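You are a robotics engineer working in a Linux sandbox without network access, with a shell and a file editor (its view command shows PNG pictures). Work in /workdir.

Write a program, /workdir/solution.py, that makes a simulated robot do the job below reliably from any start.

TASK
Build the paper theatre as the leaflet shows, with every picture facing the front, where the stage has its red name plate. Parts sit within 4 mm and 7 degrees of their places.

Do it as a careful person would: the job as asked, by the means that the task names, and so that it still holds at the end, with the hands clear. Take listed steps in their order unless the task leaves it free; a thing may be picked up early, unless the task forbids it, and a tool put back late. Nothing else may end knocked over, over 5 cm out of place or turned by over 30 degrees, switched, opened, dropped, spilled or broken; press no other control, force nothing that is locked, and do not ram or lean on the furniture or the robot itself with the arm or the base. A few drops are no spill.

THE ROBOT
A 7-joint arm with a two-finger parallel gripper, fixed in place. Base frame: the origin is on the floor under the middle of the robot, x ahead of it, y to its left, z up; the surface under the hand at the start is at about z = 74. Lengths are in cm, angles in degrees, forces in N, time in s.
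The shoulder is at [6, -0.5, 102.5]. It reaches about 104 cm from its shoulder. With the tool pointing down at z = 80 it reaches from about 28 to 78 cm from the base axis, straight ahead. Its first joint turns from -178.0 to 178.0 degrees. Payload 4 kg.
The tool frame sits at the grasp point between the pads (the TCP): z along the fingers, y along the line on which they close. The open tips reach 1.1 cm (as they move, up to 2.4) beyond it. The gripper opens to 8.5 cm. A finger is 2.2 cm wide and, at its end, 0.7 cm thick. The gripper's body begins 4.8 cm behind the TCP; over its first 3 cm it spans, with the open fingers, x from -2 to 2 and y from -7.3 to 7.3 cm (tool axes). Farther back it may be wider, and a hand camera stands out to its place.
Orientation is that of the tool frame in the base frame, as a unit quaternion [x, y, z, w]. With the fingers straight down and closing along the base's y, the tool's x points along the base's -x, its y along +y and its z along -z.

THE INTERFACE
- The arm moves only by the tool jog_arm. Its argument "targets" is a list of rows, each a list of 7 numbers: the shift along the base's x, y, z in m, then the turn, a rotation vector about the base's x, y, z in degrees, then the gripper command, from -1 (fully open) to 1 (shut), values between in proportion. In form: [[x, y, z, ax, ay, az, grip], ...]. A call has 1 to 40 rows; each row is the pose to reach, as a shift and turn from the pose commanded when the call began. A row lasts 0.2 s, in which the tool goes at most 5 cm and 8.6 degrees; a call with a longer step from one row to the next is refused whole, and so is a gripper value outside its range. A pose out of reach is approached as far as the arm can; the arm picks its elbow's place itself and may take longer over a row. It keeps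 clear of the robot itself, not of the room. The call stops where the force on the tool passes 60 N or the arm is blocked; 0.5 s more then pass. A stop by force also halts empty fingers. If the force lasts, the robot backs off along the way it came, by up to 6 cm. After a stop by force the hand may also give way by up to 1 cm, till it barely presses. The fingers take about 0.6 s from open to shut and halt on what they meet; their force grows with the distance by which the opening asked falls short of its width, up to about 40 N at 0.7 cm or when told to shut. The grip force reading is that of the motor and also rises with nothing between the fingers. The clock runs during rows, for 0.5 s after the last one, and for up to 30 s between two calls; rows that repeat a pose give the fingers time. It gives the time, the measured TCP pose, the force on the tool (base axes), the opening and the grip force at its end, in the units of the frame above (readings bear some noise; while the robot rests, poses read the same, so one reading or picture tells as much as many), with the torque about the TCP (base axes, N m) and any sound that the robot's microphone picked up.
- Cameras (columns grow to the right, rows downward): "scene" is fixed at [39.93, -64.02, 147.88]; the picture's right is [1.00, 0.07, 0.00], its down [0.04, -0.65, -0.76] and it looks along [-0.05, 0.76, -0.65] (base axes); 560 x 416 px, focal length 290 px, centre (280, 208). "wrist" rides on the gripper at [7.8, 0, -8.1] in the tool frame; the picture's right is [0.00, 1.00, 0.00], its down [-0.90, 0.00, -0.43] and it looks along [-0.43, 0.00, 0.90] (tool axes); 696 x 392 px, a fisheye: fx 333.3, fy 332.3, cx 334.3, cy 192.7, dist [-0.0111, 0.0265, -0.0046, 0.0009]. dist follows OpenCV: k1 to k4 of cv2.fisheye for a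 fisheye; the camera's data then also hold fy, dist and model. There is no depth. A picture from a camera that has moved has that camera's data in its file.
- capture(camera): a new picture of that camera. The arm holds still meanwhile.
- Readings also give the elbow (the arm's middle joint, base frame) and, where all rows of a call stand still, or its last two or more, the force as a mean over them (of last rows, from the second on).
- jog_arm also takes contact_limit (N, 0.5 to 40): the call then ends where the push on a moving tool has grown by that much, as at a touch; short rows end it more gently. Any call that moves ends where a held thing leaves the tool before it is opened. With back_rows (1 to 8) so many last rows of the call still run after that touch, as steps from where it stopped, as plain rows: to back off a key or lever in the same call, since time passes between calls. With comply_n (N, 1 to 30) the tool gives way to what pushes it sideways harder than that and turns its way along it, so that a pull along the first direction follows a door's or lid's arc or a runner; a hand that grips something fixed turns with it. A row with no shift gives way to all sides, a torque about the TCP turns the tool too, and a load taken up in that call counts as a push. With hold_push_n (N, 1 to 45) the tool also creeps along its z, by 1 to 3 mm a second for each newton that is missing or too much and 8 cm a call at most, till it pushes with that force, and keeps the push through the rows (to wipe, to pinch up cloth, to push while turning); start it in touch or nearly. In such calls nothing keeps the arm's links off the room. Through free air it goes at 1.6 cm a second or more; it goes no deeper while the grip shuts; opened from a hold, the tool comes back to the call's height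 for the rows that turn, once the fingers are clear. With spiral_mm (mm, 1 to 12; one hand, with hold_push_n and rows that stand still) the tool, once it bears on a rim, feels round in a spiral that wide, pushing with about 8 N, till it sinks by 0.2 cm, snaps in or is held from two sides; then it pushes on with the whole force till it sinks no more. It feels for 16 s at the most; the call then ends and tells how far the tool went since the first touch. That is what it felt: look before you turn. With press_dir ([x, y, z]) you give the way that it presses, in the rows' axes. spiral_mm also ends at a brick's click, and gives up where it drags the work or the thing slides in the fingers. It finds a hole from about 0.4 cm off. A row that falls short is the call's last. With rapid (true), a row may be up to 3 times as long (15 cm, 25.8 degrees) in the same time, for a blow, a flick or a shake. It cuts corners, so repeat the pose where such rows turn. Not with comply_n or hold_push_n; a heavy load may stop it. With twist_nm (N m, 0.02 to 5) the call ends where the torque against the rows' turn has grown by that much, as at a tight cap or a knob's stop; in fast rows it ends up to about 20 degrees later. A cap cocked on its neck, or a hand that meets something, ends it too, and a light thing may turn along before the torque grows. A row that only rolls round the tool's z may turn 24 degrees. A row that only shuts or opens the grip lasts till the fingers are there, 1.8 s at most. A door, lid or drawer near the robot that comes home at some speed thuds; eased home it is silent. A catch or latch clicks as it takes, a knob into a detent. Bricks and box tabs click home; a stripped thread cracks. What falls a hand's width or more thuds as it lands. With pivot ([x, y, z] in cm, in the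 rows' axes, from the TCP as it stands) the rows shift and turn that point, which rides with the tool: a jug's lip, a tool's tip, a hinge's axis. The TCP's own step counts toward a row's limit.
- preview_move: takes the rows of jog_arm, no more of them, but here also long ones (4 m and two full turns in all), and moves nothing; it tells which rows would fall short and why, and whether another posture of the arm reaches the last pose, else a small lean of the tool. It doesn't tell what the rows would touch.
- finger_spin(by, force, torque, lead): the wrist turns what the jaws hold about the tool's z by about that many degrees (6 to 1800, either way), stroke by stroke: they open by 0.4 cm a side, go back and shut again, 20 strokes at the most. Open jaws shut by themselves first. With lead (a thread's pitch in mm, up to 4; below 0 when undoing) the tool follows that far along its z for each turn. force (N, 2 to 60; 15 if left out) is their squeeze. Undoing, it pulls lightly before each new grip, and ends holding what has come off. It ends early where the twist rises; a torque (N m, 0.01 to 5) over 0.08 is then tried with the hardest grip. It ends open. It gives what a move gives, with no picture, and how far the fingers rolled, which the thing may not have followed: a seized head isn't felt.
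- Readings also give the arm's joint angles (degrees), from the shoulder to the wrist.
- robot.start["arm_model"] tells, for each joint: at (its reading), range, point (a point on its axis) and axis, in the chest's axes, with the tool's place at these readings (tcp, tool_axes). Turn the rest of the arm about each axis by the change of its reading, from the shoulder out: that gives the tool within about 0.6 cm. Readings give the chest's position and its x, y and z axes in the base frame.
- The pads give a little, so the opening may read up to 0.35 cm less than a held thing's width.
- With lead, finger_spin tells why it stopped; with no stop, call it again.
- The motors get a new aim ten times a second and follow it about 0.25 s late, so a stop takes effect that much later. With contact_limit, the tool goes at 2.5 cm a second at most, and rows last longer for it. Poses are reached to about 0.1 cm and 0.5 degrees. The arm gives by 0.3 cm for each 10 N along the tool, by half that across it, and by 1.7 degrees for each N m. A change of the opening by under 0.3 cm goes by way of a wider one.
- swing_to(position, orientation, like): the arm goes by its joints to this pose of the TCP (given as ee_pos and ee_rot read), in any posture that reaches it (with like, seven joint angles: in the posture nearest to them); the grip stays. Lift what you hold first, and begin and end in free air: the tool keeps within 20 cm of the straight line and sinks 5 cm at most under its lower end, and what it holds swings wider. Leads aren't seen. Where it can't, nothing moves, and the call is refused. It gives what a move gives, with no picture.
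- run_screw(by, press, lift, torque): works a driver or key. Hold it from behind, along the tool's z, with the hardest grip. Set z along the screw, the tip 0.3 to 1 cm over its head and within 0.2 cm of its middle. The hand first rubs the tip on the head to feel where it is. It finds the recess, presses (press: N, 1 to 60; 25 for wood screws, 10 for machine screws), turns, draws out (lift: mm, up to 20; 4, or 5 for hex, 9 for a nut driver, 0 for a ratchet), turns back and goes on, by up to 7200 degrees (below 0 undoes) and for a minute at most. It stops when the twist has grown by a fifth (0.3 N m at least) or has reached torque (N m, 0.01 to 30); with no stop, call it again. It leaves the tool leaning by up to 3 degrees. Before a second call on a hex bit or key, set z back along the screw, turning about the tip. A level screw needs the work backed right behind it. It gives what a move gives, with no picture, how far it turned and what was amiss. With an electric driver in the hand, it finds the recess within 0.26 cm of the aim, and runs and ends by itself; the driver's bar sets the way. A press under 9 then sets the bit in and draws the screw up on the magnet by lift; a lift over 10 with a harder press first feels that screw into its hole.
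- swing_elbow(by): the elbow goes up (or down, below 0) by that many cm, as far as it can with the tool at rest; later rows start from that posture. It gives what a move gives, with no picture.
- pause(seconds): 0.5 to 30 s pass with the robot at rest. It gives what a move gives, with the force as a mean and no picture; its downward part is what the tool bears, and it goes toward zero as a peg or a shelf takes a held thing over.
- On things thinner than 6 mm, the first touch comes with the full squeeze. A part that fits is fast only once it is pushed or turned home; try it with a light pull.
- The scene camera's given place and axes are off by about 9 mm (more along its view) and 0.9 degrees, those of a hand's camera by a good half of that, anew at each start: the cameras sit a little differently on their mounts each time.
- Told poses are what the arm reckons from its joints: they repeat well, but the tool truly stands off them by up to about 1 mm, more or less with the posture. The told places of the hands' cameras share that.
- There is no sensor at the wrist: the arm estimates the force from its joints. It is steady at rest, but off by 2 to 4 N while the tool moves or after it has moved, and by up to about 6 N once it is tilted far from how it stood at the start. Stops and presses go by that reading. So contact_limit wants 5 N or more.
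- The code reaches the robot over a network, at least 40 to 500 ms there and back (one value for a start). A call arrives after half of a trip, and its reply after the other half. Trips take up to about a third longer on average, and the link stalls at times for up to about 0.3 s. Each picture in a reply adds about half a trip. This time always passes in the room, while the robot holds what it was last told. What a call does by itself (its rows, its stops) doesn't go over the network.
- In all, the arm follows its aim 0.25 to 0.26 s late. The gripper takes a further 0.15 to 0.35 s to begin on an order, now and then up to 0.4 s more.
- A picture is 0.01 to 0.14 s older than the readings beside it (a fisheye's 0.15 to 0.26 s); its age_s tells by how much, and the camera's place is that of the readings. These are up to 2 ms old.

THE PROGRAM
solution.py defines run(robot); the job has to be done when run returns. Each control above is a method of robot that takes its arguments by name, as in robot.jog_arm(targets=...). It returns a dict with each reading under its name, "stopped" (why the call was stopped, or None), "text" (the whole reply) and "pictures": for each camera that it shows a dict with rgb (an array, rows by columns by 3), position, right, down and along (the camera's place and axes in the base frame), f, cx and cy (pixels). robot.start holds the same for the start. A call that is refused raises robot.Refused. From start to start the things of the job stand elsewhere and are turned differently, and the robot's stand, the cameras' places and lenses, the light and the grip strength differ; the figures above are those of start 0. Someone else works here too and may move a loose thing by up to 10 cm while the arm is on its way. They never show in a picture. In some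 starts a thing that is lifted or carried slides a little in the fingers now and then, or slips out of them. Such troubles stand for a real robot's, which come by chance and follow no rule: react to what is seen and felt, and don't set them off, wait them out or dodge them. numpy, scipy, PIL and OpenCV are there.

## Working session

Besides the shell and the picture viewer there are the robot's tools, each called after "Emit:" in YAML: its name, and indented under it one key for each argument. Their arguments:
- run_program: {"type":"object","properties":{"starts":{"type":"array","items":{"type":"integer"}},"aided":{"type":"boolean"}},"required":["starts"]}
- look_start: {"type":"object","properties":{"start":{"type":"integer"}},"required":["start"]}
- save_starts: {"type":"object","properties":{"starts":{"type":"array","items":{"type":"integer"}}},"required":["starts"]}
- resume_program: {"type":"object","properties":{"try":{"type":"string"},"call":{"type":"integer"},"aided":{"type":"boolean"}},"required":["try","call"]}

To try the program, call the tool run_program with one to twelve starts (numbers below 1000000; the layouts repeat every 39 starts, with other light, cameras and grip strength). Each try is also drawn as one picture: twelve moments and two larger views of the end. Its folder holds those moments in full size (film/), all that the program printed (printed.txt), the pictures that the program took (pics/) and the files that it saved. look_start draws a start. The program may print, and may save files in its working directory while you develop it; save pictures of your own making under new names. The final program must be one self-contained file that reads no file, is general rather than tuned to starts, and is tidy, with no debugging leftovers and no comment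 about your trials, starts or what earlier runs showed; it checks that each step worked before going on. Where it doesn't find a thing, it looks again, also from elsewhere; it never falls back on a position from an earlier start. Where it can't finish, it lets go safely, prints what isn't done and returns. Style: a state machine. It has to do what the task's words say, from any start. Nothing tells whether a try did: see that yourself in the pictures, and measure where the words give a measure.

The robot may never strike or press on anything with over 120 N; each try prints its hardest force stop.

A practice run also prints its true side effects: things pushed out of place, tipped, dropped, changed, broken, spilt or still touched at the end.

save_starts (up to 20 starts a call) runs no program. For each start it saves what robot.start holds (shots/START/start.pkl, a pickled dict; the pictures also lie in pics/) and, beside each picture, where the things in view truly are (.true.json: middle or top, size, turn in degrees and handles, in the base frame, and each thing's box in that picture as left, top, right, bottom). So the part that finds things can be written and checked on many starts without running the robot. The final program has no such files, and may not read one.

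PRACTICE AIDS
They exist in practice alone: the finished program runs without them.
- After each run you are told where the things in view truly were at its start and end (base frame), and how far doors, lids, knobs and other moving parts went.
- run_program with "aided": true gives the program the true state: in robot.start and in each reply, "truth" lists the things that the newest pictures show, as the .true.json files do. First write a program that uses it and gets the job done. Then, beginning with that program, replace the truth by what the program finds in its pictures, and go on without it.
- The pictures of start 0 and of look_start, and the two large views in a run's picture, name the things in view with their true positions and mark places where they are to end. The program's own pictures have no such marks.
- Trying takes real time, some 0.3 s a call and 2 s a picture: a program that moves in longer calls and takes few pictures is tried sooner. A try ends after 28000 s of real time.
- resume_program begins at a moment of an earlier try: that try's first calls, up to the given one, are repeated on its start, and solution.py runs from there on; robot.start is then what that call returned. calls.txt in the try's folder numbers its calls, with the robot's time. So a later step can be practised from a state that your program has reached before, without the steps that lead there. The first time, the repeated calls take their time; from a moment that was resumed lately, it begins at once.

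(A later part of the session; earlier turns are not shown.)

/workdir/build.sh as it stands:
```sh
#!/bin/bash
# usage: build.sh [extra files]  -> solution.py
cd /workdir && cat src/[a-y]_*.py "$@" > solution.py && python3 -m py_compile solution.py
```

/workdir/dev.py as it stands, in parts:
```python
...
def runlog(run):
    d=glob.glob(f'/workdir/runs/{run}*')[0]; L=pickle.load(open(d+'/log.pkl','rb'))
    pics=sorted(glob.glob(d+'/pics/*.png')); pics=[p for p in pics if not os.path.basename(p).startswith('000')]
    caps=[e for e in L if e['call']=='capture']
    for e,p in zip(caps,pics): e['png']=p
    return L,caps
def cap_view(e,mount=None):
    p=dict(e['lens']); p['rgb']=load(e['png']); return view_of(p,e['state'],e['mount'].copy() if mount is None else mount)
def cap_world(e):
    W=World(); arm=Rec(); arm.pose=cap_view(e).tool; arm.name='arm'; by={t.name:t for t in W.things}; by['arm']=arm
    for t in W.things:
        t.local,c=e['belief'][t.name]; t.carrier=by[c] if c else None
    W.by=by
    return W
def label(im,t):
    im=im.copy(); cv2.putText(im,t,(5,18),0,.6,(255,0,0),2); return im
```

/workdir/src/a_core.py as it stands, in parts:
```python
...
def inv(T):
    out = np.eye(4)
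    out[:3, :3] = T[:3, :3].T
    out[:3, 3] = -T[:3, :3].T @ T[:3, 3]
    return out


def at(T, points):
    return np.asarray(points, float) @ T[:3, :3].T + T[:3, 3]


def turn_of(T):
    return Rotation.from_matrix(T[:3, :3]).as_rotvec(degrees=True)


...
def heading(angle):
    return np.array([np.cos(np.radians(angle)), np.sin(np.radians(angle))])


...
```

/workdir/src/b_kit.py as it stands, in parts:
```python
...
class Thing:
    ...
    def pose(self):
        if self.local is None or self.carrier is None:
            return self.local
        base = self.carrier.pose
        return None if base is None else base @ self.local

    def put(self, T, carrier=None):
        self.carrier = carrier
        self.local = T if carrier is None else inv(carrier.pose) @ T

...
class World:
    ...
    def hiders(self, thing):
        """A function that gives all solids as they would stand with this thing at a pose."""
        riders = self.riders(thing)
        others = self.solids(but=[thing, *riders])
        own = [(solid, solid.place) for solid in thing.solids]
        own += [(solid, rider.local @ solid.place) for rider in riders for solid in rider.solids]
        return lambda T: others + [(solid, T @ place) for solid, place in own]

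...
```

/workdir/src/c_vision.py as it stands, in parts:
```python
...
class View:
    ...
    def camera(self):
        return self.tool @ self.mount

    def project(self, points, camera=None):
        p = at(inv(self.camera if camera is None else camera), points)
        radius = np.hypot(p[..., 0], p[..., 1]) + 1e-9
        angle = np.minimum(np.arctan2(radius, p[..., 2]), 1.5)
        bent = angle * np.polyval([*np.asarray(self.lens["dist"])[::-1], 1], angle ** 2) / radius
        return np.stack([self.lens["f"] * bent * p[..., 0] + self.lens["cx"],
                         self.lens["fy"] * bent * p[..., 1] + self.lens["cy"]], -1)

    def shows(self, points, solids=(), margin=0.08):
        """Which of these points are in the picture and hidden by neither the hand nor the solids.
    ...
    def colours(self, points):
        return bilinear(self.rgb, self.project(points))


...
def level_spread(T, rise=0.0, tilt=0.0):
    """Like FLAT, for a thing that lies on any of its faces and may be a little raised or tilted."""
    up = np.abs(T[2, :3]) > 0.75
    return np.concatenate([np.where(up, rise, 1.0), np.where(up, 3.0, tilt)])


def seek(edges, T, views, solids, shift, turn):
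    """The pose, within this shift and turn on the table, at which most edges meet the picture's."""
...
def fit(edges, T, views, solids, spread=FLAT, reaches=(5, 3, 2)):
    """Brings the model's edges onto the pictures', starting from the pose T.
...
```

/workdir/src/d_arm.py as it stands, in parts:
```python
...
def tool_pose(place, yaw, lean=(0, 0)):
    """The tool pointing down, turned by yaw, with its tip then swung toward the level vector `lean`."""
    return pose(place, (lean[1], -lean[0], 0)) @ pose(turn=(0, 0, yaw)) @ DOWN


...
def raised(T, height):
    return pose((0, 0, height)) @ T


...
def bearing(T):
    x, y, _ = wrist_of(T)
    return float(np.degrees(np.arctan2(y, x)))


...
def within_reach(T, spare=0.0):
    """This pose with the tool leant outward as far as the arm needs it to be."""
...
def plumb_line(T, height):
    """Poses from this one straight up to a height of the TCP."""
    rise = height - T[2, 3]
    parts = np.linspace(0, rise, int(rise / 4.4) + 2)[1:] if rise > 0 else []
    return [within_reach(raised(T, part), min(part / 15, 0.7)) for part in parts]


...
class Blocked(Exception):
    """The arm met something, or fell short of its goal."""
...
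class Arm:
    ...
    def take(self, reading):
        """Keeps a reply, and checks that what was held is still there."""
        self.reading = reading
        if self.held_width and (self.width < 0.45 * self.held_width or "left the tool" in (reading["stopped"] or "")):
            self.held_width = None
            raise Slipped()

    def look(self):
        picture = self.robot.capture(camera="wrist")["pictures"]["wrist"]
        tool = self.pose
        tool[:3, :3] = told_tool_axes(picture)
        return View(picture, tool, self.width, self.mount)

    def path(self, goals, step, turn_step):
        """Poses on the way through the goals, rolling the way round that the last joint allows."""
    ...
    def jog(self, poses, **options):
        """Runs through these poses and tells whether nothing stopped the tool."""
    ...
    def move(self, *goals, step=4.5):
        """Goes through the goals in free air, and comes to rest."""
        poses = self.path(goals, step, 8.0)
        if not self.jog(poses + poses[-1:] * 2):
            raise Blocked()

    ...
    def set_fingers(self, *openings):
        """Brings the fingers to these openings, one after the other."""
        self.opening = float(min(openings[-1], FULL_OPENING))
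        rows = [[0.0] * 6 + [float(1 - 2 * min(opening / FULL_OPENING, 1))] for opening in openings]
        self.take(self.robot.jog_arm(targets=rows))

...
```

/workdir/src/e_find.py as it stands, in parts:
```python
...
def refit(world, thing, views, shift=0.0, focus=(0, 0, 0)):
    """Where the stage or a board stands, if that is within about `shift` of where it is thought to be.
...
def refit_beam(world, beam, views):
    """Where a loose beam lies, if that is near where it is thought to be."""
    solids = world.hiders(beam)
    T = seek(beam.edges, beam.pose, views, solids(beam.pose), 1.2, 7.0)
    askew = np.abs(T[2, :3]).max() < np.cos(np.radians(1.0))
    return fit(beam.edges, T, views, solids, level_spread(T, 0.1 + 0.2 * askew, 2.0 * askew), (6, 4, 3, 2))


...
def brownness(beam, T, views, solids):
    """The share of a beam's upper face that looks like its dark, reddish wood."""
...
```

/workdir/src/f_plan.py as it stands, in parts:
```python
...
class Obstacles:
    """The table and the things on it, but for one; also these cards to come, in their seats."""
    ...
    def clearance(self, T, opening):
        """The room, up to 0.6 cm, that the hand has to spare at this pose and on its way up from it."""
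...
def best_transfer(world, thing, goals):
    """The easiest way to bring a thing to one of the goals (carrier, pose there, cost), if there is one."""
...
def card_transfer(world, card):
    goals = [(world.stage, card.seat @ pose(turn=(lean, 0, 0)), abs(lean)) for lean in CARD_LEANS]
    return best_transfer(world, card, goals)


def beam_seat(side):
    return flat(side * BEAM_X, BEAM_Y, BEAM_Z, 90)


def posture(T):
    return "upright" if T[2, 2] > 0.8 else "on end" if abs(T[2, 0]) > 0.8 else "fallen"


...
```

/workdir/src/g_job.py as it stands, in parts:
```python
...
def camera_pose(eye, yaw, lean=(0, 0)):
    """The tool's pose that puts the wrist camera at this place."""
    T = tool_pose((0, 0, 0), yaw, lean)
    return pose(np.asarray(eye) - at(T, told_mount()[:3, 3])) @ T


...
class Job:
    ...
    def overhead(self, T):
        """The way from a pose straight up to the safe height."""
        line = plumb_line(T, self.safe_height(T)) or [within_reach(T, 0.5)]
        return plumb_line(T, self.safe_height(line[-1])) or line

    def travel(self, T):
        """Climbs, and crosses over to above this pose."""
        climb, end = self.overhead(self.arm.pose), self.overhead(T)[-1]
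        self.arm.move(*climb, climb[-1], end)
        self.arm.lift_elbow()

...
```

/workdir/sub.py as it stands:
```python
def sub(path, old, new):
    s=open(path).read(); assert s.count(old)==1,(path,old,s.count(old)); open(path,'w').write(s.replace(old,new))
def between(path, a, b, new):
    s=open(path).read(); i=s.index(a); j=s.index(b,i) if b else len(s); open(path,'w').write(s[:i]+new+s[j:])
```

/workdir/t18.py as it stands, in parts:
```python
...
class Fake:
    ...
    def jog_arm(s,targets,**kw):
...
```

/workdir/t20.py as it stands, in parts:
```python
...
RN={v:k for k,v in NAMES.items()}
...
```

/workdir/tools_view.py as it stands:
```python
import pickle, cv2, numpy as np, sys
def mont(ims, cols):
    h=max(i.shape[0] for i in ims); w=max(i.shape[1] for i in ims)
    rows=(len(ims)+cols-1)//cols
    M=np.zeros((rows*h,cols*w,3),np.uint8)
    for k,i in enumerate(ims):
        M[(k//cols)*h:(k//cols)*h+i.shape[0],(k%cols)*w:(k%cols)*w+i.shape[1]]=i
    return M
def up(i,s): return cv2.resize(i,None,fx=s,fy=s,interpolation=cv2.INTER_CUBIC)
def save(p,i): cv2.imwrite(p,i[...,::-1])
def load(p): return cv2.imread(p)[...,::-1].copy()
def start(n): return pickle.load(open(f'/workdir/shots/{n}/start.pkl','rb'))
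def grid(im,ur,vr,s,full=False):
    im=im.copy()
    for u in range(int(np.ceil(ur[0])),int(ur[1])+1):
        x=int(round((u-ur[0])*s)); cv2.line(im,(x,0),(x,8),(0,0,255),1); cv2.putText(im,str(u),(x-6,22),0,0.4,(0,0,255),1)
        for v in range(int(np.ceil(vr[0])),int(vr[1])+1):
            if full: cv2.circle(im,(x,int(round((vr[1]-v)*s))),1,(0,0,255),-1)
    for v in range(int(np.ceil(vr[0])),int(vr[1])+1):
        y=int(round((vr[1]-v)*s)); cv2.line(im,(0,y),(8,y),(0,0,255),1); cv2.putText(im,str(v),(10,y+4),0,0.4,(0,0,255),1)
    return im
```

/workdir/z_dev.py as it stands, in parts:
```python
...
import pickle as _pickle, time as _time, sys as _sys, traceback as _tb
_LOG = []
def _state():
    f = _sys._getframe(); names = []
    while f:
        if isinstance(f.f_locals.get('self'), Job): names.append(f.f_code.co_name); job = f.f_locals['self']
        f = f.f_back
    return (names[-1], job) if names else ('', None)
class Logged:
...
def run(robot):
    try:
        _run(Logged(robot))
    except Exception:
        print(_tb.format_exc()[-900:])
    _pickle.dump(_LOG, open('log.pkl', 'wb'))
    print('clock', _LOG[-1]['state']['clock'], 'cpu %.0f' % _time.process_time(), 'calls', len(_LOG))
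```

View /workdir/v/a.png

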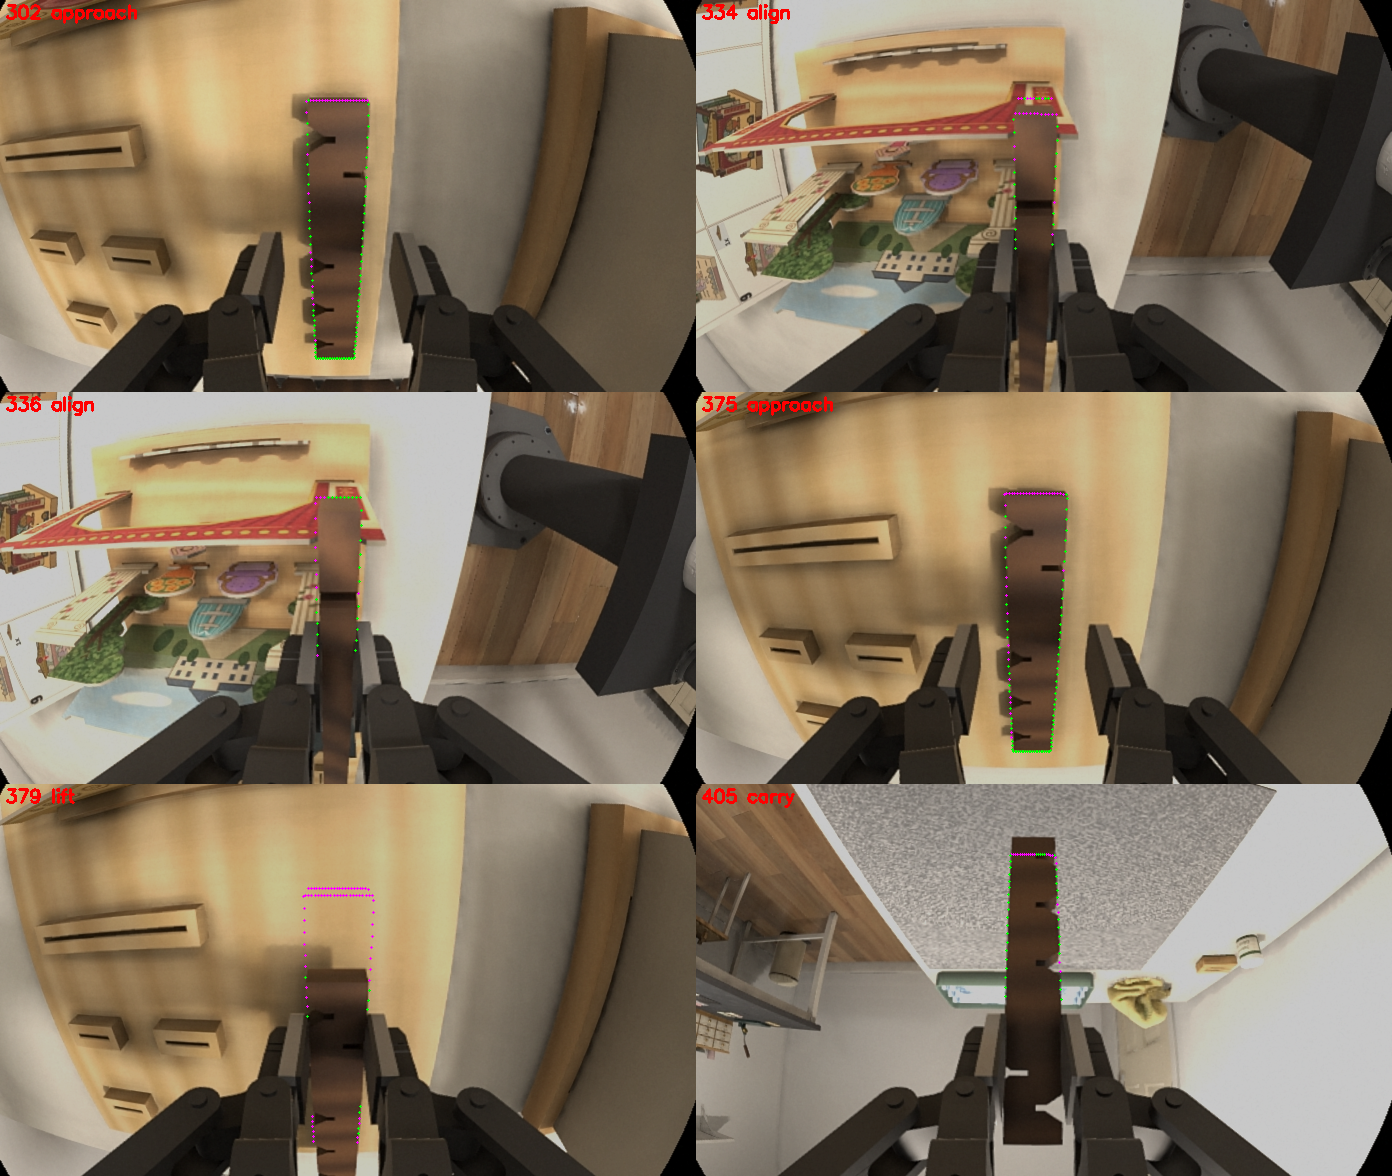

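```bash
cd /workdir && export OMP_NUM_THREADS=1 OPENBLAS_NUM_THREADS=1 && cp -r src src_v3
python3 - <<'E'
from sub import *
between('src/e_find.py','def refit_beam','def refit_seated','''def refit_beam(world, beam, views):
    """Where a loose beam lies, if that is near where it is thought to be."""
    solids, T = world.hiders(beam), beam.pose
    askew = np.abs(T[2, :3]).max() < np.cos(np.radians(1.0))
    fits = [fit(beam.edges, start, views, solids, level_spread(T, 0.1 + 0.2 * askew, 2.0 * askew), (6, 4, 3, 2))
            for start in (T, *(seek(beam.edges, T, views, solids(T), shift, 7.0) for shift in (0.5, 1.2)))]
    for found in fits:
        found.match *= np.clip(brownness(beam, found.pose, views, solids(found.pose)) / 0.6, 0.5, 1)
    return max(fits, key=lambda found: found.match + 0.3 * min(found.support[:2]))


''')
E
cat > ex5.py <<'E'

def ring(job, centre, z=97.0, radius=13.0):
    az = bearing(tool_pose((*centre, z), 0)); out = []
    obstacles = Obstacles(job.world, None)
    yaws = az - 30 - 60 * np.arange(6)
    if job.arm.reading['joint angles'][6] < 0: yaws = yaws[::-1]
    for yaw in yaws:
        T = camera_pose((*(centre - radius * heading(yaw)), z + 8), yaw)
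        while obstacles.clearance(within_reach(T, 0.6), 8.5) < 0.55: T = raised(T, 2.0)
        out.append(within_reach(raised(T, 1.0), 0.6))
    return out
class DropJob(Job):
    def drop(self, rng):
        arm = self.arm; goal = self.transfer.carrier.pose @ self.transfer.goal @ inv(self.held.local)
        climb, end = self.overhead(arm.pose), self.overhead(goal)[-1]
        line = [P for P in plumb_line(raised(goal, 3), end[2, 3] - 1.0)[::-1]]
        poses = arm.path([*climb, climb[-1], end, *line], 4.5, 8.0)
        far = np.cumsum([0] + [np.linalg.norm((b - a)[:3, 3]) + 0.5 for a, b in zip(poses, poses[1:])])
        k = int(np.searchsorted(far, rng.uniform(0, far[-1] * 0.92)))
        if k > 20: arm.jog(poses[:k - 10]); poses = poses[k - 10:]; k = 10
        O = arm.pose; part = poses[:k + 3]; w = self.transfer.grasp.width
        rows = [[*((T[:3, 3] - O[:3, 3]) / 100).tolist(), *turn_of(T @ inv(O)).tolist(), 1.0 if i < k else 1 - 2 * (w + 0.9) / 8.53] for i, T in enumerate(part + part[-1:] * 3)]
        arm.held_width = None; arm.take(arm.robot.jog_arm(targets=rows)); arm.opening = w + 0.9
        self.held.put(None); self.held = None
        return part[min(k + 1, len(part) - 1)][:2, 3]
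    def round(self, centre):
        poses = ring(self, centre)
        self.travel(poses[0]); self.arm.set_fingers(8.53)
        for T in poses:
            self.arm.move(T); self.arm.look()
def run(robot):
    job = DropJob(robot); W = job.world; rng = np.random.default_rng(int(abs(robot.start['ee_pos'][1]) * 1000))
    state = job.survey
    while state != job.choose: state = state()
    for thing in W.cards[:-1] + W.beams + [W.crest]:
        try:
            if thing in W.beams:
                if posture(thing.pose) != 'upright': continue
                side = 1 if thing is W.beams[0] else -1
                job.transfer = best_transfer(W, thing, [(W.stage, beam_seat(side), 0)])
            else: job.transfer = card_transfer(W, thing)
            if not job.transfer: continue
            state = job.approach
            while state not in (job.carry, job.choose): state = state()
            if state == job.choose: continue
            if thing in W.beams or thing is W.crest or rng.random() < 0.5:
                job.round(job.drop(rng))
            else:
                while state not in (job.verify, job.choose):
                    state = state()
                    if job.misses > 2: raise Blocked()
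        except (Blocked, Moved, Slipped, Unfinished, robot.Refused) as why:
            print(thing.name, type(why).__name__, end=' ')
            job.arm.held_width = None
            if job.held: job.held.put(None); job.held = None
            job.arm.set_fingers(job.arm.width + 1.0)
            if isinstance(why, Slipped): job.round(job.arm.pose[:2, 3])
E
./build.sh ex5.py z_dev.py
```

```text
(no output)
```

Emit:
run_program:
  starts: [120,123,126,130,135,144]
  aided: true

```text
start 120: the program ran to its end; ended at 99 s after 43 calls; force stops 0; side effects: none; picture: runs/017_start120/film.png
truly, at the start (base frame, cm): theatre stage middle [62.5, 5.3, 75.3], turned 89.0 degrees; fountain figure middle [54.1, 31.5, 78.2], turned -91.0 degrees; armchair figure middle [54.2, 37.9, 78.0], turned -91.0 degrees; flower urn figure middle [60.1, 31.5, 78.0], turned -91.0 degrees; dancer figure middle [60.2, 37.9, 78.7], turned -91.0 degrees; footlight strip middle [66.1, 34.6, 76.7], turned -91.0 degrees; garden backdrop middle [69.6, -20.0, 81.2], turned -88.0 degrees; tree wing middle [56.0, -15.4, 81.0], turned -88.0 degrees; tree wing middle [56.4, -25.6, 81.0], turned -88.0 degrees; column wing middle [49.2, -15.1, 81.0], turned -88.0 degrees; column wing middle [49.6, -26.5, 81.0], turned -88.0 degrees; stage arch middle [62.7, -20.3, 81.2], turned -88.0 degrees; roof beam middle [46.4, 16.3, 75.1], turned -173.0 degrees; roof beam middle [58.9, 20.6, 75.9], turned -91.0 degrees; roof crest middle [72.5, 30.3, 77.2], turned -91.0 degrees; figure board middle [62.6, 30.4, 74.9], turned -91.0 degrees
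truly, at the end (base frame, cm): theatre stage middle [62.5, 5.3, 75.3], turned 89.0 degrees; fountain figure middle [56.7, 22.5, 76.5], turned -161.0 degrees; armchair figure middle [54.2, 37.9, 78.0], turned -91.0 degrees; flower urn figure middle [60.1, 31.5, 78.0], turned -91.0 degrees; dancer figure middle [60.2, 37.9, 78.7], turned -91.0 degrees; footlight strip middle [66.1, 34.6, 76.7], turned -91.0 degrees; garden backdrop middle [69.6, -20.0, 81.2], turned -88.0 degrees; tree wing middle [56.0, -15.4, 81.0], turned -88.0 degrees; tree wing middle [56.4, -25.6, 81.0], turned -88.0 degrees; column wing middle [49.2, -15.1, 81.0], turned -88.0 degrees; column wing middle [49.6, -26.5, 81.0], turned -88.0 degrees; stage arch middle [62.7, -20.3, 81.2], turned -88.0 degrees; roof beam middle [46.4, 16.3, 75.1], turned -173.0 degrees; roof beam middle [58.9, 20.6, 75.9], turned -91.0 degrees; roof crest middle [72.5, 30.3, 77.2], turned -91.0 degrees; figure board middle [62.5, 30.4, 74.9], turned -91.0 degrees
[42 carry fountain LEFT]fountain Slipped ^^^^^^^^^^^^^^^^^^^^^^^^^^^^^^^^^^^^^^^^^^^^^
  File "solution.py", line 791, in take
    raise Slipped()
<run_path>.Slipped

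During handling of the above exception, another exception occurred:

Traceback (most recent call last):
  File "solution.py", line 1762, in run
    _run(Logged(robot))
    ~~~~^^^^^^^^^^^^^^^
  File "solution.py", line 1722, in run
    job.arm.set_fingers(job.arm.width + 1.0)
    ~~~~~~~~~~~~~~~~~~~^^^^^^^^^^^^^^^^^^^^^
  File "solution.py", line 851, in set_fingers
    self.take(self.robot.jog_arm(targets=rows))
              ~~~~~~~~~~~~~~~~~~^^^^^^^^^^^^^^
  File "solution.py", line 1746, in call
    e = dict(n=s.n, call=name, tag=tag, thing=job.transfer.thing.name if job.transfer else '', cpu=_time.process_time())
                                                                         ^^^^^^^^^^^^
AttributeError: 'NoneType' object has no attribute 'transfer'

clock 97.9 cpu 27 calls 42

start 123: the program ran to its end; ended at 617 s after 344 calls; force stops 0; side effects: pt column l on the floor; picture: runs/017_start123/film.png
truly, at the start (base frame, cm): theatre stage middle [58.0, -1.0, 75.3], turned -95.0 degrees; fountain figure middle [47.5, 26.0, 78.2], turned -90.0 degrees; armchair figure middle [47.5, 32.4, 78.0], turned -90.0 degrees; flower urn figure middle [53.5, 26.1, 78.0], turned -90.0 degrees; dancer figure middle [53.5, 32.4, 78.7], turned -90.0 degrees; footlight strip middle [59.5, 29.2, 76.7], turned -90.0 degrees; garden backdrop middle [66.1, -26.0, 81.2], turned -90.0 degrees; tree wing middle [52.6, -20.9, 81.0], turned -90.0 degrees; tree wing middle [52.6, -31.1, 81.0], turned -90.0 degrees; column wing middle [45.8, -20.3, 81.0], turned -90.0 degrees; column wing middle [45.8, -31.7, 81.0], turned -90.0 degrees; stage arch middle [59.2, -26.0, 81.2], turned -90.0 degrees; roof beam middle [65.8, 50.3, 75.1], turned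 59.0 degrees; roof beam middle [42.5, 5.1, 75.1], turned 29.0 degrees; roof crest middle [66.0, 25.0, 77.2], turned -90.0 degrees; figure board middle [56.0, 25.0, 74.9], turned -90.0 degrees
truly, at the end (base frame, cm): theatre stage middle [58.0, -1.0, 75.3], turned -95.0 degrees; fountain figure middle [62.2, -1.5, 78.7], turned -95.0 degrees; armchair figure middle [59.7, 1.5, 78.4], turned -95.0 degrees; flower urn figure middle [56.0, -3.4, 76.7], turned -95.0 degrees; dancer figure middle [56.5, -0.7, 79.3], turned -95.0 degrees; footlight strip middle [50.9, -0.4, 77.1], turned -95.0 degrees; garden backdrop middle [65.0, -1.6, 81.6], turned -95.0 degrees; tree wing middle [55.9, -19.6, 75.4], turned -172.0 degrees; tree wing middle [61.6, -8.2, 81.4], turned -95.0 degrees; column wing middle [58.8, -8.5, 81.4], turned -95.0 degrees; stage arch middle [55.8, -25.9, 76.1], turned -90.0 degrees; roof beam middle [65.3, 50.7, 75.1], turned 52.0 degrees; roof beam middle [42.2, 5.4, 75.1], turned 29.0 degrees; roof crest middle [59.7, 15.7, 76.0], turned -94.0 degrees; figure board middle [55.9, 25.0, 74.9], turned -90.0 degrees; leaflet middle [84.1, -3.5, 87.3], turned -96.0 degrees
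clock 616.1 cpu 34 calls 344

start 126: the program ran to its end; ended at 346 s after 206 calls; force stops 0; side effects: none; picture: runs/017_start126/film.png
truly, at the start (base frame, cm): theatre stage middle [50.8, 16.6, 75.3], turned 5.0 degrees; fountain figure middle [42.0, 44.2, 78.2], turned -83.0 degrees; armchair figure middle [41.3, 50.6, 78.0], turned -83.0 degrees; flower urn figure middle [48.0, 45.0, 78.0], turned -83.0 degrees; dancer figure middle [47.3, 51.3, 78.7], turned -83.0 degrees; footlight strip middle [53.6, 48.8, 76.7], turned -83.0 degrees; garden backdrop middle [59.0, -8.1, 81.2], turned -85.0 degrees; tree wing middle [45.2, -4.1, 81.0], turned -85.0 degrees; tree wing middle [46.0, -14.2, 81.0], turned -85.0 degrees; column wing middle [38.3, -4.0, 81.0], turned -85.0 degrees; column wing middle [39.2, -15.4, 81.0], turned -85.0 degrees; stage arch middle [52.1, -8.6, 81.2], turned -85.0 degrees; roof beam middle [51.3, 36.7, 75.9], turned -64.0 degrees; roof beam middle [56.4, 52.4, 75.9], turned 12.0 degrees; roof crest middle [60.5, 45.4, 77.2], turned -83.0 degrees; figure board middle [50.6, 44.2, 74.9], turned -83.0 degrees
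truly, at the end (base frame, cm): theatre stage middle [50.8, 16.6, 75.3], turned 5.0 degrees; garden backdrop middle [50.2, 23.6, 81.6], turned 5.0 degrees; tree wing middle [43.7, 20.2, 81.4], turned 5.0 degrees; tree wing middle [49.7, -9.2, 80.3], turned -86.0 degrees; column wing middle [38.3, -4.0, 81.0], turned -85.0 degrees; column wing middle [39.2, -15.4, 81.0], turned -85.0 degrees; stage arch middle [52.6, -8.6, 81.2], turned -85.0 degrees; scenery board middle [48.9, -8.9, 74.9], turned -85.0 degrees; leaflet middle [78.8, 11.4, 87.3], turned -92.0 degrees
left column Moved ^^^^^^^^^^^^^^^^^^^^^^^^^^^^^^^^^^^^^^^^^^^^^^
  File "solution.py", line 1379, in locate
    raise Moved()
<run_path>.Moved

During handling of the above exception, another exception occurred:

Traceback (most recent call last):
  File "solution.py", line 1762, in run
    _run(Logged(robot))
    ~~~~^^^^^^^^^^^^^^^
  File "solution.py", line 1722, in run
    job.arm.set_fingers(job.arm.width + 1.0)
    ~~~~~~~~~~~~~~~~~~~^^^^^^^^^^^^^^^^^^^^^
  File "solution.py", line 851, in set_fingers
    self.take(self.robot.jog_arm(targets=rows))
              ~~~~~~~~~~~~~~~~~~^^^^^^^^^^^^^^
  File "solution.py", line 1746, in call
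    e = dict(n=s.n, call=name, tag=tag, thing=job.transfer.thing.name if job.transfer else '', cpu=_time.process_time())
                                                                         ^^^^^^^^^^^^
AttributeError: 'NoneType' object has no attribute 'transfer'

clock 344.3 cpu 32 calls 205

start 130: the program ran to its end; ended at 571 s after 303 calls; force stops 0; side effects: pt chair on the floor; pt fountain is still touched; picture: runs/017_start130/film.png
truly, at the start (base frame, cm): theatre stage middle [51.7, -0.3, 75.3], turned -19.0 degrees; fountain figure middle [47.5, 26.0, 78.2], turned -90.0 degrees; armchair figure middle [47.5, 32.4, 78.0], turned -90.0 degrees; flower urn figure middle [53.5, 26.0, 78.0], turned -90.0 degrees; dancer figure middle [53.5, 32.4, 78.7], turned -90.0 degrees; footlight strip middle [59.5, 29.2, 76.7], turned -90.0 degrees; garden backdrop middle [65.1, -26.1, 81.2], turned -90.0 degrees; tree wing middle [51.7, -20.9, 81.0], turned -90.0 degrees; tree wing middle [51.7, -31.1, 81.0], turned -90.0 degrees; column wing middle [44.9, -20.3, 81.0], turned -90.0 degrees; column wing middle [44.9, -31.7, 81.0], turned -90.0 degrees; stage arch middle [58.3, -26.1, 81.2], turned -90.0 degrees; roof beam middle [70.1, 27.9, 75.1], turned -179.0 degrees; roof beam middle [46.7, 20.2, 75.9], turned 95.0 degrees; roof crest middle [66.0, 25.0, 77.2], turned -90.0 degrees; figure board middle [56.0, 25.0, 74.9], turned -90.0 degrees
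truly, at the end (base frame, cm): theatre stage middle [51.7, -0.3, 75.3], turned -19.0 degrees; fountain figure middle [47.4, 22.0, 76.9], turned 123.0 degrees; armchair figure middle [21.1, 27.2, 0.1], turned -118.0 degrees; flower urn figure middle [56.3, 26.0, 76.0], turned -90.0 degrees; dancer figure middle [51.1, -1.8, 79.2], turned -19.0 degrees; footlight strip middle [47.8, -11.1, 74.5], turned -18.0 degrees; garden backdrop middle [54.0, 6.3, 81.6], turned -19.0 degrees; tree wing middle [46.8, 5.9, 81.4], turned -19.0 degrees; tree wing middle [61.3, -12.7, 74.7], turned -81.0 degrees; column wing middle [45.3, 3.4, 81.4], turned -19.0 degrees; column wing middle [59.0, -1.4, 81.4], turned -19.0 degrees; stage arch middle [50.3, -4.4, 81.6], turned -19.0 degrees; roof beam middle [69.7, 23.4, 75.2], turned 180.0 degrees; roof beam middle [46.6, 17.9, 75.9], turned 97.0 degrees; roof crest middle [66.1, 24.9, 77.2], turned -90.0 degrees; figure board middle [56.0, 25.0, 74.9], turned -90.0 degrees
[231 insert left colu touch]second beam Moved )])
    ~~~~~~~~~~^^^^^^^^^^^^^^^^^^^^^^^^^^^^^
  File "solution.py", line 1465, in sight
    raise Moved()
<run_path>.Moved

During handling of the above exception, another exception occurred:

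Traceback (most recent call last):
  File "solution.py", line 1762, in run
    _run(Logged(robot))
    ~~~~^^^^^^^^^^^^^^^
  File "solution.py", line 1722, in run
    job.arm.set_fingers(job.arm.width + 1.0)
    ~~~~~~~~~~~~~~~~~~~^^^^^^^^^^^^^^^^^^^^^
  File "solution.py", line 851, in set_fingers
    self.take(self.robot.jog_arm(targets=rows))
              ~~~~~~~~~~~~~~~~~~^^^^^^^^^^^^^^
  File "solution.py", line 1746, in call
    e = dict(n=s.n, call=name, tag=tag, thing=job.transfer.thing.name if job.transfer else '', cpu=_time.process_time())
                                                                         ^^^^^^^^^^^^
AttributeError: 'NoneType' object has no attribute 'transfer'

clock 569.1 cpu 36 calls 302

start 135: the program ran to its end; ended at 166 s after 88 calls; force stops 0; side effects: none; picture: runs/017_start135/film.png
truly, at the start (base frame, cm): theatre stage middle [53.6, 8.6, 75.3], turned -89.0 degrees; fountain figure middle [43.1, 36.7, 78.2], turned -91.0 degrees; armchair figure middle [43.1, 43.1, 78.0], turned -91.0 degrees; flower urn figure middle [49.1, 36.7, 78.0], turned -91.0 degrees; dancer figure middle [49.1, 43.1, 78.7], turned -91.0 degrees; footlight strip middle [55.1, 39.8, 76.7], turned -91.0 degrees; garden backdrop middle [60.9, -15.9, 81.2], turned -91.0 degrees; tree wing middle [47.5, -10.6, 81.0], turned -91.0 degrees; tree wing middle [47.4, -20.8, 81.0], turned -91.0 degrees; column wing middle [40.7, -9.9, 81.0], turned -91.0 degrees; column wing middle [40.5, -21.3, 81.0], turned -91.0 degrees; stage arch middle [54.0, -15.8, 81.2], turned -91.0 degrees; roof beam middle [48.0, 30.2, 75.9], turned -91.0 degrees; roof beam middle [36.1, 23.8, 75.1], turned -161.0 degrees; roof crest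 middle [61.6, 35.6, 77.2], turned -91.0 degrees; figure board middle [51.6, 35.7, 74.9], turned -91.0 degrees
truly, at the end (base frame, cm): theatre stage middle [53.6, 8.6, 75.3], turned -89.0 degrees; fountain figure middle [43.3, 33.3, 77.8], turned -91.0 degrees; armchair figure middle [48.7, 36.3, 78.0], turned -91.0 degrees; flower urn figure middle [49.4, 36.8, 78.0], turned -91.0 degrees; dancer figure middle [49.4, 43.1, 78.7], turned -91.0 degrees; footlight strip middle [55.4, 39.8, 76.7], turned -91.0 degrees; garden backdrop middle [60.9, -15.9, 81.2], turned -91.0 degrees; tree wing middle [47.5, -10.6, 81.0], turned -91.0 degrees; tree wing middle [47.4, -20.8, 81.0], turned -91.0 degrees; column wing middle [40.7, -9.9, 81.0], turned -91.0 degrees; column wing middle [40.5, -21.3, 81.0], turned -91.0 degrees; stage arch middle [54.0, -15.8, 81.2], turned -91.0 degrees; roof beam middle [48.3, 30.2, 75.9], turned -90.0 degrees; roof beam middle [36.1, 23.8, 75.1], turned -161.0 degrees; roof crest middle [61.8, 35.6, 77.2], turned -91.0 degrees; figure board middle [51.8, 35.7, 74.9], turned -91.0 degrees
flower urn Moved                                          ~~~~~^^
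  File "solution.py", line 1493, in grip
    raise Moved()
<run_path>.Moved

During handling of the above exception, another exception occurred:

Traceback (most recent call last):
  File "solution.py", line 1762, in run
    _run(Logged(robot))
    ~~~~^^^^^^^^^^^^^^^
  File "solution.py", line 1722, in run
    job.arm.set_fingers(job.arm.width + 1.0)
    ~~~~~~~~~~~~~~~~~~~^^^^^^^^^^^^^^^^^^^^^
  File "solution.py", line 851, in set_fingers
    self.take(self.robot.jog_arm(targets=rows))
              ~~~~~~~~~~~~~~~~~~^^^^^^^^^^^^^^
  File "solution.py", line 1746, in call
    e = dict(n=s.n, call=name, tag=tag, thing=job.transfer.thing.name if job.transfer else '', cpu=_time.process_time())
                                                                         ^^^^^^^^^^^^
AttributeError: 'NoneType' object has no attribute 'transfer'

clock 165.2 cpu 26 calls 87

start 144: the program ran to its end; ended at 227 s after 150 calls; force stops 0; side effects: pt dancer is still touched; picture: runs/017_start144/film.png
truly, at the start (base frame, cm): theatre stage middle [57.5, -0.9, 75.3], turned -89.0 degrees; fountain figure middle [47.6, 32.0, 78.2], turned -90.0 degrees; armchair figure middle [47.5, 38.4, 78.0], turned -90.0 degrees; flower urn figure middle [53.6, 32.0, 78.0], turned -90.0 degrees; dancer figure middle [53.5, 38.4, 78.7], turned -90.0 degrees; footlight strip middle [59.6, 35.2, 76.7], turned -90.0 degrees; garden backdrop middle [66.8, -25.8, 81.2], turned -91.0 degrees; tree wing middle [53.5, -20.4, 81.0], turned -91.0 degrees; tree wing middle [53.3, -30.6, 81.0], turned -91.0 degrees; column wing middle [46.7, -19.7, 81.0], turned -91.0 degrees; column wing middle [46.5, -31.1, 81.0], turned -91.0 degrees; stage arch middle [60.0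, -25.7, 81.2], turned -91.0 degrees; roof beam middle [46.1, 8.9, 75.1], turned -4.0 degrees; roof beam middle [52.6, 21.1, 75.9], turned -90.0 degrees; roof crest middle [66.1, 31.0, 77.2], turned -90.0 degrees; figure board middle [56.1, 31.0, 74.9], turned -90.0 degrees
truly, at the end (base frame, cm): theatre stage middle [57.4, -0.8, 75.3], turned -89.0 degrees; fountain figure middle [61.7, -0.8, 78.7], turned -89.0 degrees; armchair figure middle [56.0, 0.0, 76.7], turned -89.0 degrees; flower urn figure middle [58.9, -3.3, 78.4], turned -89.0 degrees; dancer figure middle [55.5, -0.9, 80.7], turned -89.0 degrees; footlight strip middle [50.3, -0.9, 77.1], turned -89.0 degrees; garden backdrop middle [66.8, -25.8, 81.2], turned -91.0 degrees; tree wing middle [53.5, -20.4, 81.0], turned -91.0 degrees; tree wing middle [53.3, -30.6, 81.0], turned -91.0 degrees; column wing middle [46.7, -19.7, 81.0], turned -91.0 degrees; column wing middle [46.5, -31.1, 81.0], turned -91.0 degrees; stage arch middle [60.0, -25.7, 81.2], turned -91.0 degrees; roof beam middle [46.1, 8.9, 75.1], turned -4.0 degrees; roof beam middle [52.6, 21.1, 75.9], turned -90.0 degrees; roof crest middle [66.1, 31.0, 77.2], turned -90.0 degrees; scenery board middle [56.8, -25.6, 74.9], turned -91.0 degrees
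[134 insert dancer touch][141 insert dancer touch][148 insert dancer touch]dancer Blocked tion.py", line 1717, in run
    if job.misses > 2: raise Blocked()
                       ^^^^^^^^^^^^^^^
<run_path>.Blocked

During handling of the above exception, another exception occurred:

Traceback (most recent call last):
  File "solution.py", line 1762, in run
    _run(Logged(robot))
    ~~~~^^^^^^^^^^^^^^^
  File "solution.py", line 1722, in run
    job.arm.set_fingers(job.arm.width + 1.0)
    ~~~~~~~~~~~~~~~~~~~^^^^^^^^^^^^^^^^^^^^^
  File "solution.py", line 851, in set_fingers
    self.take(self.robot.jog_arm(targets=rows))
              ~~~~~~~~~~~~~~~~~~^^^^^^^^^^^^^^
  File "solution.py", line 1746, in call
    e = dict(n=s.n, call=name, tag=tag, thing=job.transfer.thing.name if job.transfer else '', cpu=_time.process_time())
                                                                         ^^^^^^^^^^^^
AttributeError: 'NoneType' object has no attribute 'transfer'

clock 225.6 cpu 30 calls 149
```

```bash
cd /workdir && export OMP_NUM_THREADS=1 OPENBLAS_NUM_THREADS=1 && python3 - <<'E'
from sub import *
sub('z_dev.py',"    return (names[-1], job) if names else ('', None)","    if names: _LAST[:] = [job]\n    return (names[-1] if names else ''), _LAST[0]")
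sub('z_dev.py',"_LOG = []","_LOG = []; _LAST = [None]")
sub('z_dev.py',"print(_tb.format_exc()[-900:])","print(_tb.format_exc()[-450:])")
E
cat > drops.py <<'E'
# deliberate drop cases: list of (run, name, captures, truth)
from t20 import *
def cases(pattern='017_*'):
    out=[]
    for d in sorted(glob.glob('/workdir/runs/'+pattern)):
        run=os.path.basename(d); L,C=runlog(run); cur=None
        for e in C:
            if e['tag']=='round':
                if cur is None: cur=[]; out.append([run,e['thing'],cur])
                cur.append(e)
            else: cur=None
    for c in out:
        run,name,caps=c; W=cap_world(caps[0]); th=W.by[name]
        tn=RN.get(name) or ('roof beam' if 'beam' in name else name.split()[1]+' wing')
        ts={tuple(t['centre']):t for e in caps for t in e['truth'] if t['name']==tn}
        known=[at(o.pose,(o.solids[0].low+o.solids[0].high)/2) for o in W.things if o.pose is not None and o is not th and o.name.split()[-1]==name.split()[-1]]
        known+=[np.array(p[3]['centre']) for p in out if len(p)>3 and p[0]==run and p[3] and p[3]['name']==tn]
        ts=[t for t in ts.values() if all(np.linalg.norm(k-t['centre'])>1.5 for k in known)]
        c.append(ts[0] if ts else None)
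    return out
if __name__=='__main__':
    ims=[]
    for i,(run,name,caps,t) in enumerate(cases(sys.argv[1])):
        print(i,run[4:],name,t and (t['centre'],t['tilt']),len(caps))
        if not t or t['centre'][2]<70: continue
        V=[cap_view(e) for e in caps]; v=min(V,key=lambda v:np.linalg.norm(v.project(np.array(t['centre']))-(334,140)))
        u=v.project(np.array(t['centre'])); im=cv2.getRectSubPix(np.clip(v.rgb,0,255).astype(np.uint8),(170,150),tuple(map(float,u)))
        ims.append(label(up(im,1.6),'%d %s'%(i,name)))
    save('v/a.png',mont(ims,6))
E
python3 drops.py '017_*'
```

```text
0 start123 flower urn ([56.0, -3.4, 76.7], 90) 6
1 start123 left tree ([56.8, -19.6, 75.5], 88) 6
2 start123 left column ([55.9, -28.4, 0.1], 90) 6
3 start123 arch ([55.8, -25.9, 76.1], 91) 6
4 start123 first beam ([65.3, 50.7, 75.1], 0) 6
5 start123 second beam ([42.2, 5.4, 75.1], 0) 6
6 start123 crest ([59.7, 15.7, 76.0], 90) 6
7 start126 footlights ([51.4, 43.3, 76.1], 90) 6
8 start126 right tree ([49.7, -9.2, 80.3], 28) 6
9 start130 fountain ([47.5, 22.8, 78.0], 67) 6
10 start130 armchair ([21.1, 27.2, 0.1], 90) 6
11 start130 flower urn ([56.5, 26.0, 76.7], 75) 6
12 start130 footlights ([47.8, -11.1, 74.5], 103) 6
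13 start130 right tree ([56.3, -15.0, 80.9], 13) 6
14 start130 first beam ([69.6, 23.4, 75.2], 67) 6
15 start135 fountain ([43.1, 33.4, 77.8], 74) 6
16 start135 armchair ([47.5, 36.2, 77.6], 31) 6
17 start144 armchair ([55.9, 0.0, 76.7], 90) 6
```

View /workdir/v/a.png

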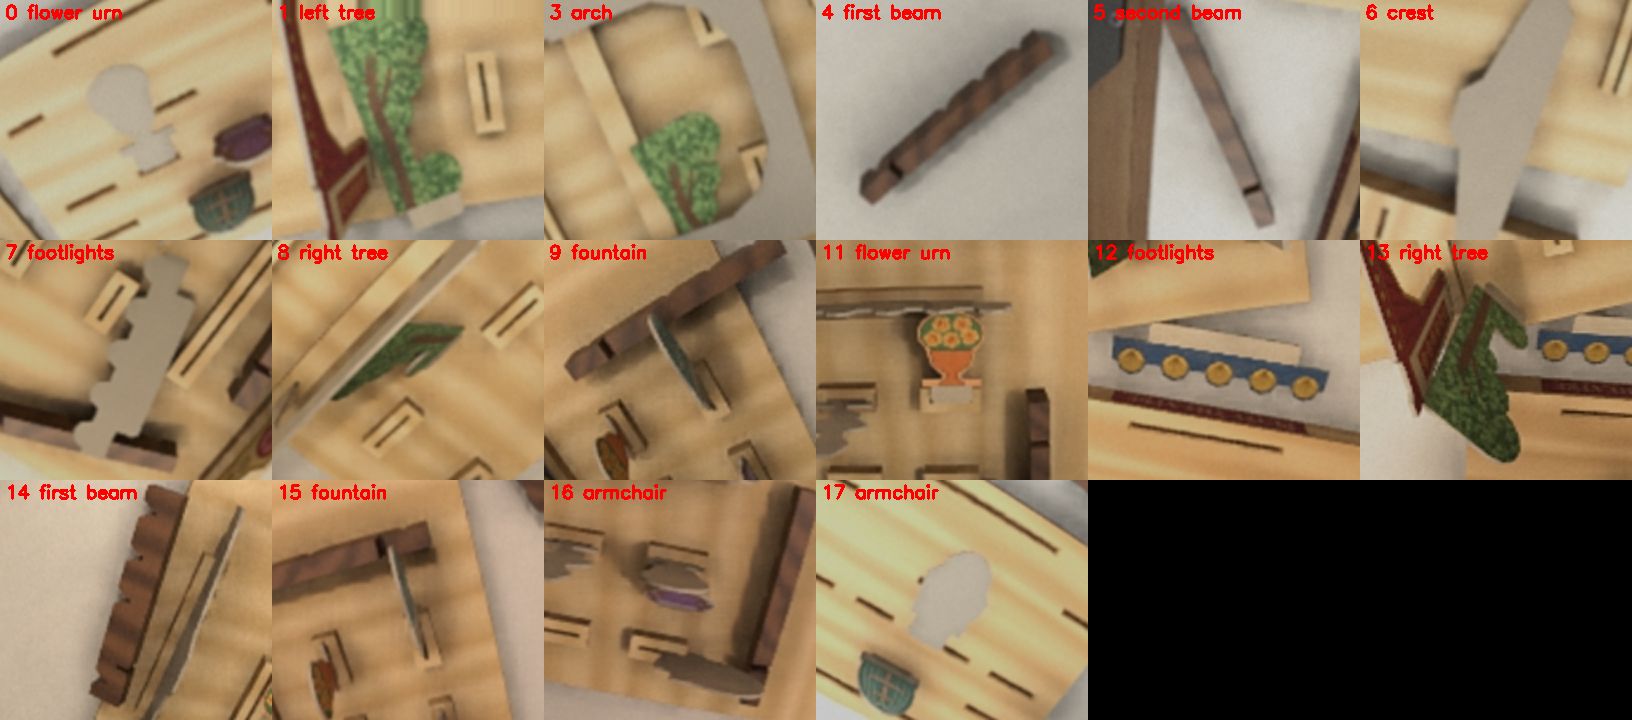

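```bash
cd /workdir && export OMP_NUM_THREADS=1 OPENBLAS_NUM_THREADS=1
cat > t25.py <<'E'
from dev import *
def rect(v,B,xr,yr,z,s):
    x,y=np.meshgrid(np.arange(xr[0],xr[1],1/s),np.arange(yr[1],yr[0],-1/s))
    return np.clip(v.colours(at(B,np.stack([x,y,np.full(x.shape,z)],-1))),0,255).astype(np.uint8)
L,C=runlog('016_start95'); ims=[]
for name in ('fountain','footlights','backdrop','left column','arch','crest'):
    best=None
    for e in C:
        W=cap_world(e); c=W.card[name]
        if c.carrier is c.board or c.board.pose is None: continue
        v=cap_view(e); h=c.holder.high[0]; P=c.board.pose@c.rack
        pts=at(P,[(h-3,0,1.1),(h,0,1.1),(h-1.5,.5,1.1),(h-1.5,-.5,1.1)])
        for sgn in (1,-1):
            pts=at(P,[(sgn*(h-3),0,1.1),(sgn*h,0,1.1)]); h=(c.holder.high[0]-c.holder.low[0])/2; pts=at(P,[(sgn*(h-3),0,1.1),(sgn*h,0,1.1)])
            if v.shows(pts,W.solids(but=[c.board])).all():
                d=np.linalg.norm(v.camera[:3,3]-pts[1])
                if best is None or d<best[0]: best=(d,e,sgn,h)
    d,e,sgn,h=best; W=cap_world(e); c=W.card[name]; v=cap_view(e); f=refit(W,c.board,[v],0,c.rack[:3,3]); P=f.pose@c.rack
    xr=sorted((sgn*(h+.5),sgn*(h-4.5))); im=rect(v,P,xr,(-1,1),1.1,100); ims.append(label(grid(im,xr,(-1,1),100),'%s h%.1f d%.0f'%(name,h,d)))
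save('v/a.png',mont(ims,3))
E
python3 t25.py
```

```text
(no output)
```

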